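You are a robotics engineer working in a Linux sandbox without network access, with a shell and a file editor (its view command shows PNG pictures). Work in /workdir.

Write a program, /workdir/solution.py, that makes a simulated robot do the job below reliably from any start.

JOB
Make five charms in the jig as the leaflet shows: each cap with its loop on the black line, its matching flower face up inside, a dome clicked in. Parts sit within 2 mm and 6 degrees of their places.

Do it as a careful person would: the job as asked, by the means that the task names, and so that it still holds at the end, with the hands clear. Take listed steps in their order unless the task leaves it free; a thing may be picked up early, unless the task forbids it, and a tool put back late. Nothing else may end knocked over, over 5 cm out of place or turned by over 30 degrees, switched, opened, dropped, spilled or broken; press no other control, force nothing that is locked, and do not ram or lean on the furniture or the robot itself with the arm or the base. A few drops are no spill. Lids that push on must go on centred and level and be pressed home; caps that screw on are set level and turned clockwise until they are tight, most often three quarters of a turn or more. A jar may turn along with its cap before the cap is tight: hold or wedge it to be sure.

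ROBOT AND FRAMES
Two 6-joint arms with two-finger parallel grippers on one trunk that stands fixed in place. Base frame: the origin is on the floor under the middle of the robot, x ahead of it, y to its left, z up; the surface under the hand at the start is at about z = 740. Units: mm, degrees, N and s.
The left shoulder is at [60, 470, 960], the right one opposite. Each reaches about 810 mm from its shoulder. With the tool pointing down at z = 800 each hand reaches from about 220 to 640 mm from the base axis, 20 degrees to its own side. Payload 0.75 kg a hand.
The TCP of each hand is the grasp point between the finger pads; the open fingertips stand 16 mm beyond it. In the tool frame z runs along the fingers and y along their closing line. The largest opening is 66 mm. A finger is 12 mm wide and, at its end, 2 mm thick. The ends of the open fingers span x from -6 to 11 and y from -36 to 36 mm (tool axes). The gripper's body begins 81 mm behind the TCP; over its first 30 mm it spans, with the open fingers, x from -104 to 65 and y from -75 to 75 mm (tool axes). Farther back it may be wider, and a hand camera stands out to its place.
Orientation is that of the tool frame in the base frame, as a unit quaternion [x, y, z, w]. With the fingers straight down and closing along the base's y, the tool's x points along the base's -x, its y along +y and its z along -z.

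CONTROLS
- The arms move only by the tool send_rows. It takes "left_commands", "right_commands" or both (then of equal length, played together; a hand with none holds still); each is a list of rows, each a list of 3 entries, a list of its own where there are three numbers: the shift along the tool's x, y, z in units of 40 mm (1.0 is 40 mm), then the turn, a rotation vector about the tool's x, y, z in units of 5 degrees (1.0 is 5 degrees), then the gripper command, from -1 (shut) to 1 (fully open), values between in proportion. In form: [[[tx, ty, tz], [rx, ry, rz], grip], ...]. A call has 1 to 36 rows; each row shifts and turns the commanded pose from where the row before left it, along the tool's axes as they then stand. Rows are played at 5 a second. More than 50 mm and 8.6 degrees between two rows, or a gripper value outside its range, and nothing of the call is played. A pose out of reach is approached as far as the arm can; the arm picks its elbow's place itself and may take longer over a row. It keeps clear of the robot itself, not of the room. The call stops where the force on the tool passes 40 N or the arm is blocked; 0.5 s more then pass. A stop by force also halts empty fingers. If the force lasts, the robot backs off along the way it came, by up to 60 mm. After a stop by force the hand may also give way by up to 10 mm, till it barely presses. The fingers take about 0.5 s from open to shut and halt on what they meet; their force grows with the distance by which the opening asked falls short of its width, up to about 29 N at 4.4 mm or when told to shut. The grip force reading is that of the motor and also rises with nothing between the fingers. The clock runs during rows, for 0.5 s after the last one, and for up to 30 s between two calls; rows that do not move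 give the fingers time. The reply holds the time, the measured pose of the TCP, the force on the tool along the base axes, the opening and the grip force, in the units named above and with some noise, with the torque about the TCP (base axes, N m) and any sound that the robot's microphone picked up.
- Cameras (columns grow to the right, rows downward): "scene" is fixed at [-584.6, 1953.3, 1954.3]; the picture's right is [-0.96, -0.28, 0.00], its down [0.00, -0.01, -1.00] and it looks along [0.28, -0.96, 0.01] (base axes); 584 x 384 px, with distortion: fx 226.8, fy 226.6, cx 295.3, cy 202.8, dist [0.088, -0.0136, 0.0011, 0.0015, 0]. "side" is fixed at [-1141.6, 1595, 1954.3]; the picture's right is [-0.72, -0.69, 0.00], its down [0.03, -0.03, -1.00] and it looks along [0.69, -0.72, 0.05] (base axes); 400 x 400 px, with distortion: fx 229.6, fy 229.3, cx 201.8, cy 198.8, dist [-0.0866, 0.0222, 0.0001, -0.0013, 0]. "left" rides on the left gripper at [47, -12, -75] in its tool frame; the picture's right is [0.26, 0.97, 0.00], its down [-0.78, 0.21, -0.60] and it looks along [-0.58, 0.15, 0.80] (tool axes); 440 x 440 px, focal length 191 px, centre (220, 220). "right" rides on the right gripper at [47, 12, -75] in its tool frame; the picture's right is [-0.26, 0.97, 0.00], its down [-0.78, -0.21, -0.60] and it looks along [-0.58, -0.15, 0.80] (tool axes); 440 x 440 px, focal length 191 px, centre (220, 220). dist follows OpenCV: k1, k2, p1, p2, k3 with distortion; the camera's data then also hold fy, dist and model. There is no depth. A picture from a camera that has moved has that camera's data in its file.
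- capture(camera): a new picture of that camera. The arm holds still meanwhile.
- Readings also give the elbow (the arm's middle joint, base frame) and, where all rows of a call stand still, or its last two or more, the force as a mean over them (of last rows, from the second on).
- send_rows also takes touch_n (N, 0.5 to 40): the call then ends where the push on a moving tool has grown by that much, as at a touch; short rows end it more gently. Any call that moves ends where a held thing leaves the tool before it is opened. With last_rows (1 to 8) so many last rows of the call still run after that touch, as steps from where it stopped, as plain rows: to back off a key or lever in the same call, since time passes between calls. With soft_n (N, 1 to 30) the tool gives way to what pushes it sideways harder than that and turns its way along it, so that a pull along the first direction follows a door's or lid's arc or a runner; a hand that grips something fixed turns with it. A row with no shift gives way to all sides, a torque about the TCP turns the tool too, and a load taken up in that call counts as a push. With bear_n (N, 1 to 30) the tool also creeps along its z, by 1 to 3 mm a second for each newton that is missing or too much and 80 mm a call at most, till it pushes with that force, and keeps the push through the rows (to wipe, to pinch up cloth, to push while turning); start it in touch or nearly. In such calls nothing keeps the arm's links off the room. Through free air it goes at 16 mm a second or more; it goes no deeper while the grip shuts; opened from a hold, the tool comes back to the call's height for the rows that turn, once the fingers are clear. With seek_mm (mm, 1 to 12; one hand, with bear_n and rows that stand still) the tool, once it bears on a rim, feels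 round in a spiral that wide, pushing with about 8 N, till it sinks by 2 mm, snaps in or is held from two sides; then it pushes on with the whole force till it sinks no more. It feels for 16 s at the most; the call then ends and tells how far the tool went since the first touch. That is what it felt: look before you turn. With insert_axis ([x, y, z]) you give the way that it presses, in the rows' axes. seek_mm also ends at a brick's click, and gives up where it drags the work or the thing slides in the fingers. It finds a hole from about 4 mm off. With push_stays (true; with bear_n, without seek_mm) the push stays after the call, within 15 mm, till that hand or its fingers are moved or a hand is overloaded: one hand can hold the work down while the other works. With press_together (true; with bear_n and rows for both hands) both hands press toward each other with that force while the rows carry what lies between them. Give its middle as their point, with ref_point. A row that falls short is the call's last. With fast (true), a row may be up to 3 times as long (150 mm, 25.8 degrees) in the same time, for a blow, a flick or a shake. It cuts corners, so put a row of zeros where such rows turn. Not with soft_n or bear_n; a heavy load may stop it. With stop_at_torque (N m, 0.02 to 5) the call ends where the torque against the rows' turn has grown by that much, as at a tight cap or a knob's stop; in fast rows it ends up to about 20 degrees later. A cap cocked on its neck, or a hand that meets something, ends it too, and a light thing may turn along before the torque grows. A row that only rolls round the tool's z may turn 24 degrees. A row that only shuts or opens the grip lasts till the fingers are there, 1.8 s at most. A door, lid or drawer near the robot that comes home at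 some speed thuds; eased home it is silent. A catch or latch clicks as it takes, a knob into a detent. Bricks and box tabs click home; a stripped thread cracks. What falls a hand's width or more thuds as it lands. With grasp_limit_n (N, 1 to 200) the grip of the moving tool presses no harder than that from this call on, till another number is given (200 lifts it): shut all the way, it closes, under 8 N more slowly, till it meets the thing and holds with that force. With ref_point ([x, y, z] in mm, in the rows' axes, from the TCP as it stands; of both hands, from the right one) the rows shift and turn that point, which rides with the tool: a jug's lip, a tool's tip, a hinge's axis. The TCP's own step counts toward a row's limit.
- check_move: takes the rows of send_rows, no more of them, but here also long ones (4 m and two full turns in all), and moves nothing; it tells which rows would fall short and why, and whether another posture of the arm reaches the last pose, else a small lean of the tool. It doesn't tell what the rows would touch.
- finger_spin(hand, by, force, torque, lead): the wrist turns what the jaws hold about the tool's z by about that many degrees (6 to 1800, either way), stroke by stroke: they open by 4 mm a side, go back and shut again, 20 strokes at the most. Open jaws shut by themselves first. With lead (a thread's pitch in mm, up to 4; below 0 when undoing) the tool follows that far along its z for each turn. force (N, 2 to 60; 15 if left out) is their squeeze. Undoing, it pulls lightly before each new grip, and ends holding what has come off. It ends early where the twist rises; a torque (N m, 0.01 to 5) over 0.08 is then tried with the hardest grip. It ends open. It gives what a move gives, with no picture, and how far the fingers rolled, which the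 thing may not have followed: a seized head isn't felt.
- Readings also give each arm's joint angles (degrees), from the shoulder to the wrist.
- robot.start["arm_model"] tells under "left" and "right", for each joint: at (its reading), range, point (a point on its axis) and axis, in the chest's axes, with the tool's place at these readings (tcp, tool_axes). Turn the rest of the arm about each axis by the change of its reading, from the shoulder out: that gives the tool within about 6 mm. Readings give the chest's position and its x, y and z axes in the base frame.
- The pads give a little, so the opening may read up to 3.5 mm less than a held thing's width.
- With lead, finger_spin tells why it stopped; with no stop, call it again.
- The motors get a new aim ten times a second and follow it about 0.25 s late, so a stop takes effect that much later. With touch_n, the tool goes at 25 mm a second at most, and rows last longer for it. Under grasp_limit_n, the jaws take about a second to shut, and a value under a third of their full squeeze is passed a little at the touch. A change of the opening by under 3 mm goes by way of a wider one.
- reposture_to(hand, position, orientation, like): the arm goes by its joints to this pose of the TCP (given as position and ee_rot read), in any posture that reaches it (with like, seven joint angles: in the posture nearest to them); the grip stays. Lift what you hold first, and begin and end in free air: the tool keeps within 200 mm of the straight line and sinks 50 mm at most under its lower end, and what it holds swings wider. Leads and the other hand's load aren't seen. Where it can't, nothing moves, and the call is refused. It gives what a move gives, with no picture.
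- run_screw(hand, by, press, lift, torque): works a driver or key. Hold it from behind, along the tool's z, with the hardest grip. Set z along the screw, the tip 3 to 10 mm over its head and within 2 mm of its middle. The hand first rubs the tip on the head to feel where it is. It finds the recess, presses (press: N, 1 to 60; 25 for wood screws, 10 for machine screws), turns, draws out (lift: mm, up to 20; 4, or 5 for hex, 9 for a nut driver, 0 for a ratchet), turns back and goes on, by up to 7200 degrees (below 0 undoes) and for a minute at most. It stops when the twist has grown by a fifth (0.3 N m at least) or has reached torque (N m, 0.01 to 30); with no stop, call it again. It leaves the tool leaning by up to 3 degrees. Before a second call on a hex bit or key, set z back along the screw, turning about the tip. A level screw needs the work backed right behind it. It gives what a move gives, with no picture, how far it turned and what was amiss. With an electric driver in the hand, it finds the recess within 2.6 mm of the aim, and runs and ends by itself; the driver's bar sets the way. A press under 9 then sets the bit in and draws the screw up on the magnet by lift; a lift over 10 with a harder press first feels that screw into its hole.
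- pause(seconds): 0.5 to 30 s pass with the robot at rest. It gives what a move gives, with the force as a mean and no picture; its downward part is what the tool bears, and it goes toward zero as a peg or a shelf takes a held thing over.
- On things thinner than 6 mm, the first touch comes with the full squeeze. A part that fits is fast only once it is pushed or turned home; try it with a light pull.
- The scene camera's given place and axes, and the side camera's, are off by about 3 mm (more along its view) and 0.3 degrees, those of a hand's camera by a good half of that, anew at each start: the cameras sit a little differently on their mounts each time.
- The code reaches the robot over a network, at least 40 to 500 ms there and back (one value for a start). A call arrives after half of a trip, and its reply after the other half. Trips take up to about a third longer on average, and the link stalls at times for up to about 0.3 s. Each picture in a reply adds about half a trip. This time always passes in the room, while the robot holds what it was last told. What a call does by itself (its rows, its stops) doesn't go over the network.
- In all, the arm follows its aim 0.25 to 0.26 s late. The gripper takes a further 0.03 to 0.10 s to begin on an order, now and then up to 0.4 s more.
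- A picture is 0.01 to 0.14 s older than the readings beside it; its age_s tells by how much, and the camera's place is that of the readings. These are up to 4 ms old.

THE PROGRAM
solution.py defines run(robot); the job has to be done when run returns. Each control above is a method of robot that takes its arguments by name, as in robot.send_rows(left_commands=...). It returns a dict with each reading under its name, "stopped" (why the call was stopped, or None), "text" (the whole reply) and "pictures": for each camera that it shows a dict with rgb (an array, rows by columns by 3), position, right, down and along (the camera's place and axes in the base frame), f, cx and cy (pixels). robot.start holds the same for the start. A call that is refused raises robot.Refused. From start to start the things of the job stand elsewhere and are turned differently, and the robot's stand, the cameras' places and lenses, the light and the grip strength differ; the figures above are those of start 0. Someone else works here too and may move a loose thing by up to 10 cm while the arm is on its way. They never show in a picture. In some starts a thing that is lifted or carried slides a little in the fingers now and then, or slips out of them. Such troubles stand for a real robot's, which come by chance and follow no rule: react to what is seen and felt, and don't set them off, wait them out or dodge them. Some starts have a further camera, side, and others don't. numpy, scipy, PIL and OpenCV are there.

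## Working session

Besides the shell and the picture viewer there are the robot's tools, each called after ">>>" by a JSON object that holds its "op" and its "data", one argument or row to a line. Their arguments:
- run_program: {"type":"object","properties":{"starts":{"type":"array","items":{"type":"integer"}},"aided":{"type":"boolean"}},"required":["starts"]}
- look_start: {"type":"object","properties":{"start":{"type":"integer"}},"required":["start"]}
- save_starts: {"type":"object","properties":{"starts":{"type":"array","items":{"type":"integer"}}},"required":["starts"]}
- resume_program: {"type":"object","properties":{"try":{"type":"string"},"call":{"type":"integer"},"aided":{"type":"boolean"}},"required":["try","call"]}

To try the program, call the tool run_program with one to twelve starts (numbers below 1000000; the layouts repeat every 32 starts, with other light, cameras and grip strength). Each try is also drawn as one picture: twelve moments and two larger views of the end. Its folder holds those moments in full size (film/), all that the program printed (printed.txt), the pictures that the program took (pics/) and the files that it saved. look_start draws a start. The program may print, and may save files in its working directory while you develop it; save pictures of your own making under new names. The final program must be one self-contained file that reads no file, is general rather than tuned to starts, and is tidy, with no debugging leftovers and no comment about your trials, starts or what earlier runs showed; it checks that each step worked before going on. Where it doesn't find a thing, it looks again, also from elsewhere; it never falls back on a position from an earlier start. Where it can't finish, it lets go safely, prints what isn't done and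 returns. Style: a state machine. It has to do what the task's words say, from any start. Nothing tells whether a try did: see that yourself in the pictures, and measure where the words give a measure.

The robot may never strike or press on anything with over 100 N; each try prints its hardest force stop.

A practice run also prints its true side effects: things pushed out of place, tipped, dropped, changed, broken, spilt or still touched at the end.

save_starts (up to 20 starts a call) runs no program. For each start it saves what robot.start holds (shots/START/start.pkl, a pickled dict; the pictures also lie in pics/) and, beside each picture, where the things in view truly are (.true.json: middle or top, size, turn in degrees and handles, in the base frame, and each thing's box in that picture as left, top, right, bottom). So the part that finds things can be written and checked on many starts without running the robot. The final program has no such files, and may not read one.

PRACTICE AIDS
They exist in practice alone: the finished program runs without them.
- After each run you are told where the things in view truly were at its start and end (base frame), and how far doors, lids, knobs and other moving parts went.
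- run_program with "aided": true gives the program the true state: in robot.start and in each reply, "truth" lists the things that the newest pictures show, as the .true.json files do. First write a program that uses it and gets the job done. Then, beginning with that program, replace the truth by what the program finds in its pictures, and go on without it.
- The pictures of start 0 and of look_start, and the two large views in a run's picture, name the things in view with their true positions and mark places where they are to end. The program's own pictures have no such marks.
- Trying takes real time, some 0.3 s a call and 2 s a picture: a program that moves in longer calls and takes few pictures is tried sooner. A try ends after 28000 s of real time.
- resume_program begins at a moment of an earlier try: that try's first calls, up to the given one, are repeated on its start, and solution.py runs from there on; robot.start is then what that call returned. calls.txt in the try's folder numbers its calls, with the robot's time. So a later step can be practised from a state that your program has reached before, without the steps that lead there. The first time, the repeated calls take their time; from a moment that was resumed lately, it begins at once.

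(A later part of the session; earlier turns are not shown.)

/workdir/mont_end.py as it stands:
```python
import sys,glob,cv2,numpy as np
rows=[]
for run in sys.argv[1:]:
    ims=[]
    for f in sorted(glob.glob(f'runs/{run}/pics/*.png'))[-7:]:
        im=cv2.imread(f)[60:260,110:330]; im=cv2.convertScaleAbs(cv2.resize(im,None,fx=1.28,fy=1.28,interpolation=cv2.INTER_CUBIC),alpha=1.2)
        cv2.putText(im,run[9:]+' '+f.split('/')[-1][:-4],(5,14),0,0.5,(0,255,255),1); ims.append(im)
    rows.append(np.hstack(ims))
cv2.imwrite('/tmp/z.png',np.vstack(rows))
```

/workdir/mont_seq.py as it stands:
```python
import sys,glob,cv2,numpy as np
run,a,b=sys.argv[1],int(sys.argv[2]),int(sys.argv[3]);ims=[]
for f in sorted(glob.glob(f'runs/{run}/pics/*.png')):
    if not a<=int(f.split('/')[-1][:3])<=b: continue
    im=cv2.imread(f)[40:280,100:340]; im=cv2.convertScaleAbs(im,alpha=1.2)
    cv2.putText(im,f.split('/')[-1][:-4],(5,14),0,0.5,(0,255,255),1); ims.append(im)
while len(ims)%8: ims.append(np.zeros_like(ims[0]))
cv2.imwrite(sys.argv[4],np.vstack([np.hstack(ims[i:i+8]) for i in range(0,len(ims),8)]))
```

```bash
cd /workdir; ls runs/030_start49027/pics | grep png | tr '\n' ' ' | cut -c1-900; python mont_seq.py 030_start49027 85 175 /tmp/z1.png; python mont_end.py 030_start49027 030_start41012
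```

```text
000_left.png 000_right.png 000_scene.png 000_side.png 003_left.png 007_right.png 009_left.png 012_left.png 014_left.png 017_left.png 019_left.png 022_left.png 024_left.png 027_left.png 029_left.png 032_left.png 036_right.png 039_right.png 041_right.png 044_right.png 046_right.png 049_right.png 051_right.png 054_right.png 058_left.png 061_left.png 066_left.png 082_right.png 084_right.png 087_right.png 091_left.png 093_left.png 097_right.png 100_right.png 105_right.png 109_right.png 115_right.png 118_right.png 120_right.png 128_right.png 134_right.png 136_right.png 138_right.png 141_right.png 143_right.png 145_right.png 147_right.png 150_right.png 152_right.png 154_right.png 158_left.png 160_left.png 162_left.png 166_right.png 168_right.png 170_right.png 173_right.png 176_left.png 178_left.png 181_left.png 184_right.png 186_right.png 189_right.png 191_right.png 194_left.png 196_left.png 19
```

View /tmp/z1.png

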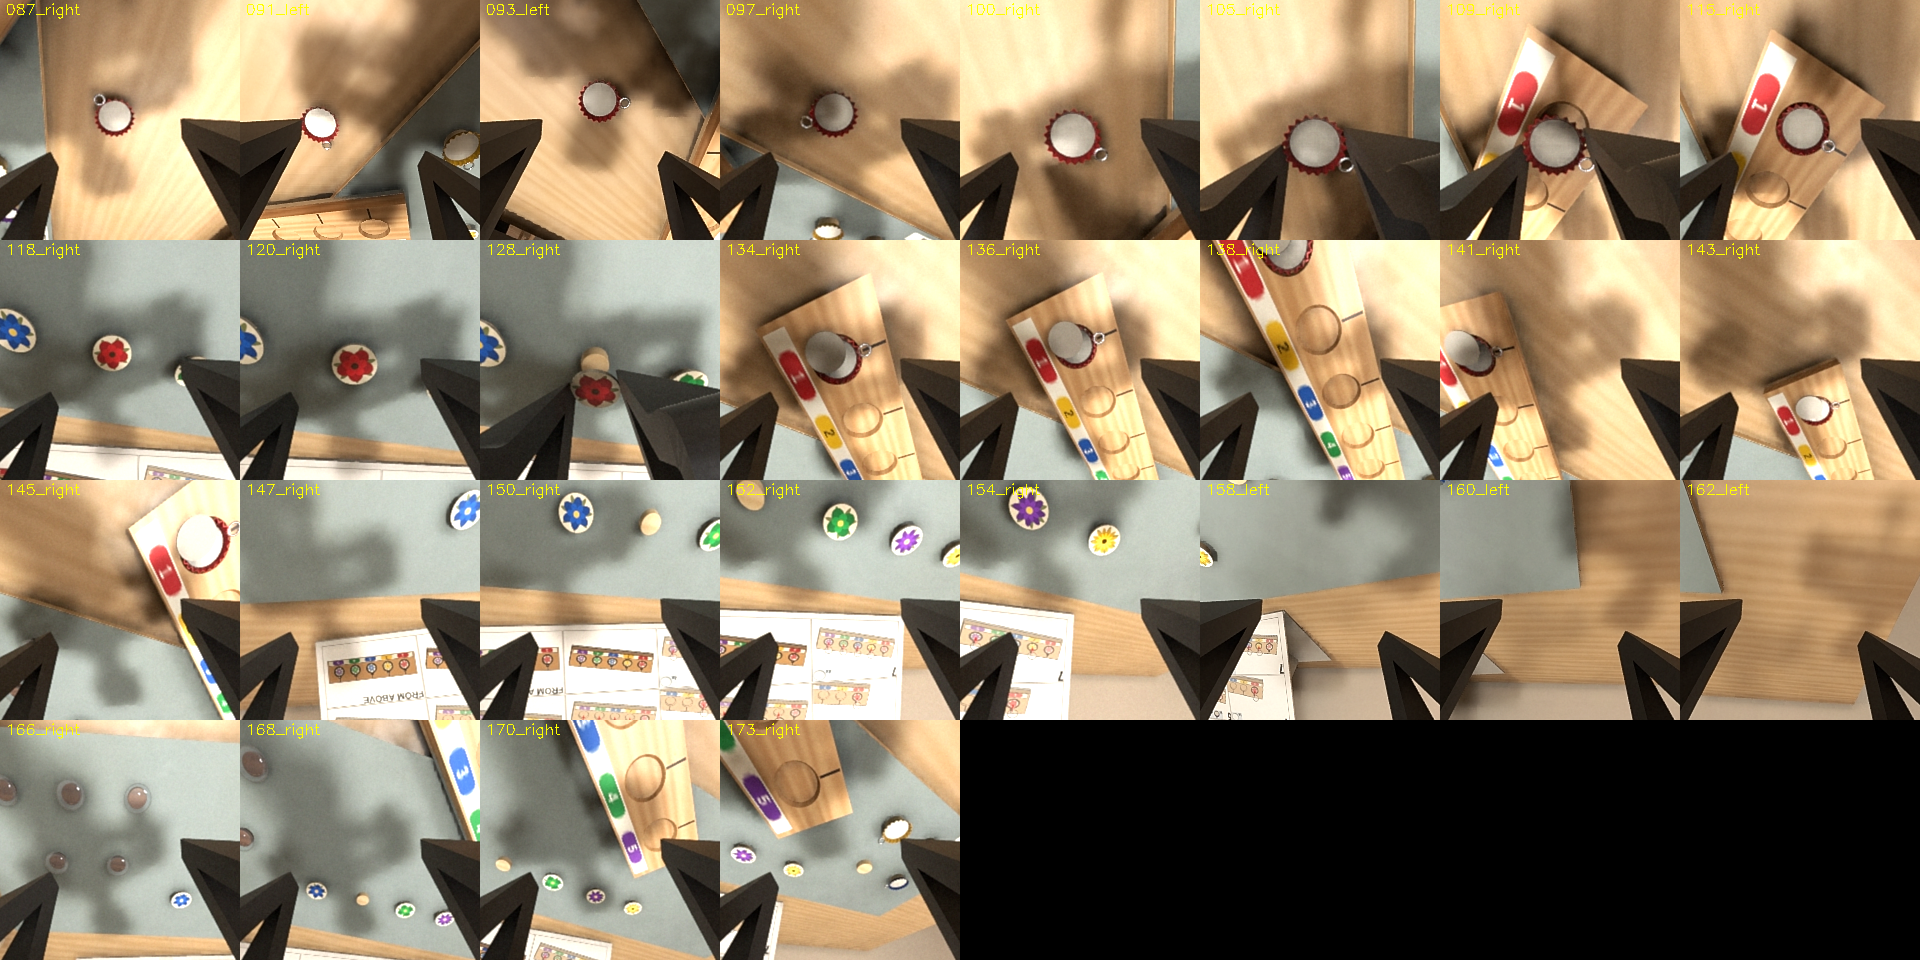

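View /tmp/z.png

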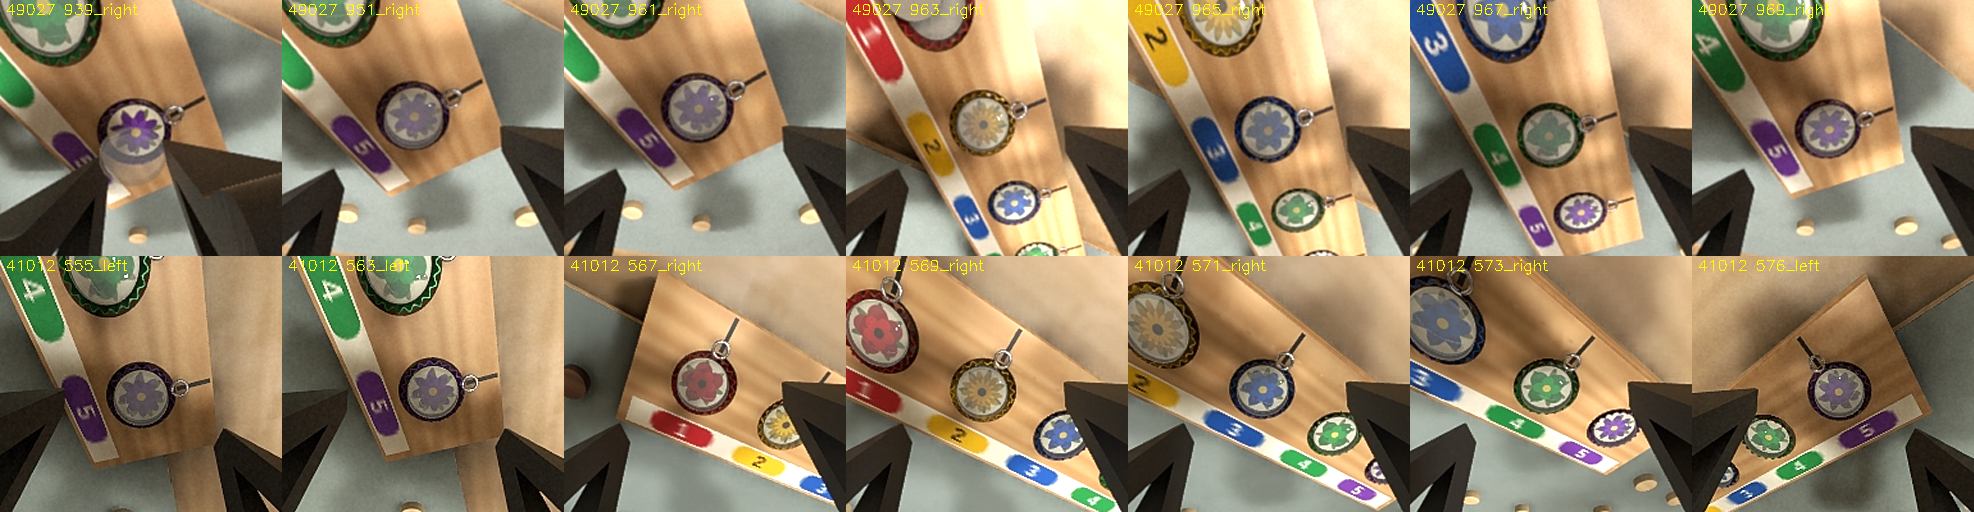

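```bash
cd /workdir; md5sum solution.py runs/029_start20000/solution.py runs/030_start51006/solution.py; grep -nE "open\(|pickle|truth|imwrite|^import|^from|time\.sleep" solution.py; grep -niE "#.*(trial|start [0-9]|earlier run|debug|todo)" solution.py; grep -n "print(" solution.py; head -20 solution.py; grep -c "left the tool" runs/029_*/printed.txt runs/030_*/printed.txt | grep -v ":0"; grep -l "degrees off" runs/029_*/printed.txt runs/030_*/printed.txt | wc -l; grep -L "All five" runs/029_*/printed.txt runs/030_*/printed.txt; rm -f solution_027.py
```

```text
e4cd457a82abb41e290b59acc7b5198d  solution.py
e4cd457a82abb41e290b59acc7b5198d  runs/029_start20000/solution.py
e4cd457a82abb41e290b59acc7b5198d  runs/030_start51006/solution.py
7:import copy
8:import itertools
9:from collections import Counter
10:from dataclasses import dataclass, field, replace
11:from enum import Enum, auto
12:from functools import cached_property
14:import cv2
15:import numpy as np
1325:        print(f"{COLOURS[self.pocket].capitalize()} {self.kind.name}: {trouble}.")
1331:        print("Not done: " + "; ".join(faults) + "." if faults else "All five charms are made.")
"""Makes five bottle-cap charms in the jig, in the order of the leaflet.

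The arms are soft and read their own pose only roughly, so every pick and placement is steered by the
hand cameras: models of the fingers, the jig and the parts are fitted to edges in the pictures.
Units: mm, degrees, N. A pose is a 4 x 4 matrix in the base frame.
"""
import copy
import itertools
from collections import Counter
from dataclasses import dataclass, field, replace
from enum import Enum, auto
from functools import cached_property

import cv2
import numpy as np

SIDES = ("left", "right")
COLOURS = ("red", "yellow", "blue", "green", "purple")  # pockets 1 to 5


runs/029_start20000/printed.txt:1
runs/029_start21025/printed.txt:2
runs/029_start22050/printed.txt:1
runs/030_start41012/printed.txt:1
runs/030_start49027/printed.txt:2
6
runs/030_start49027/printed.txt
```

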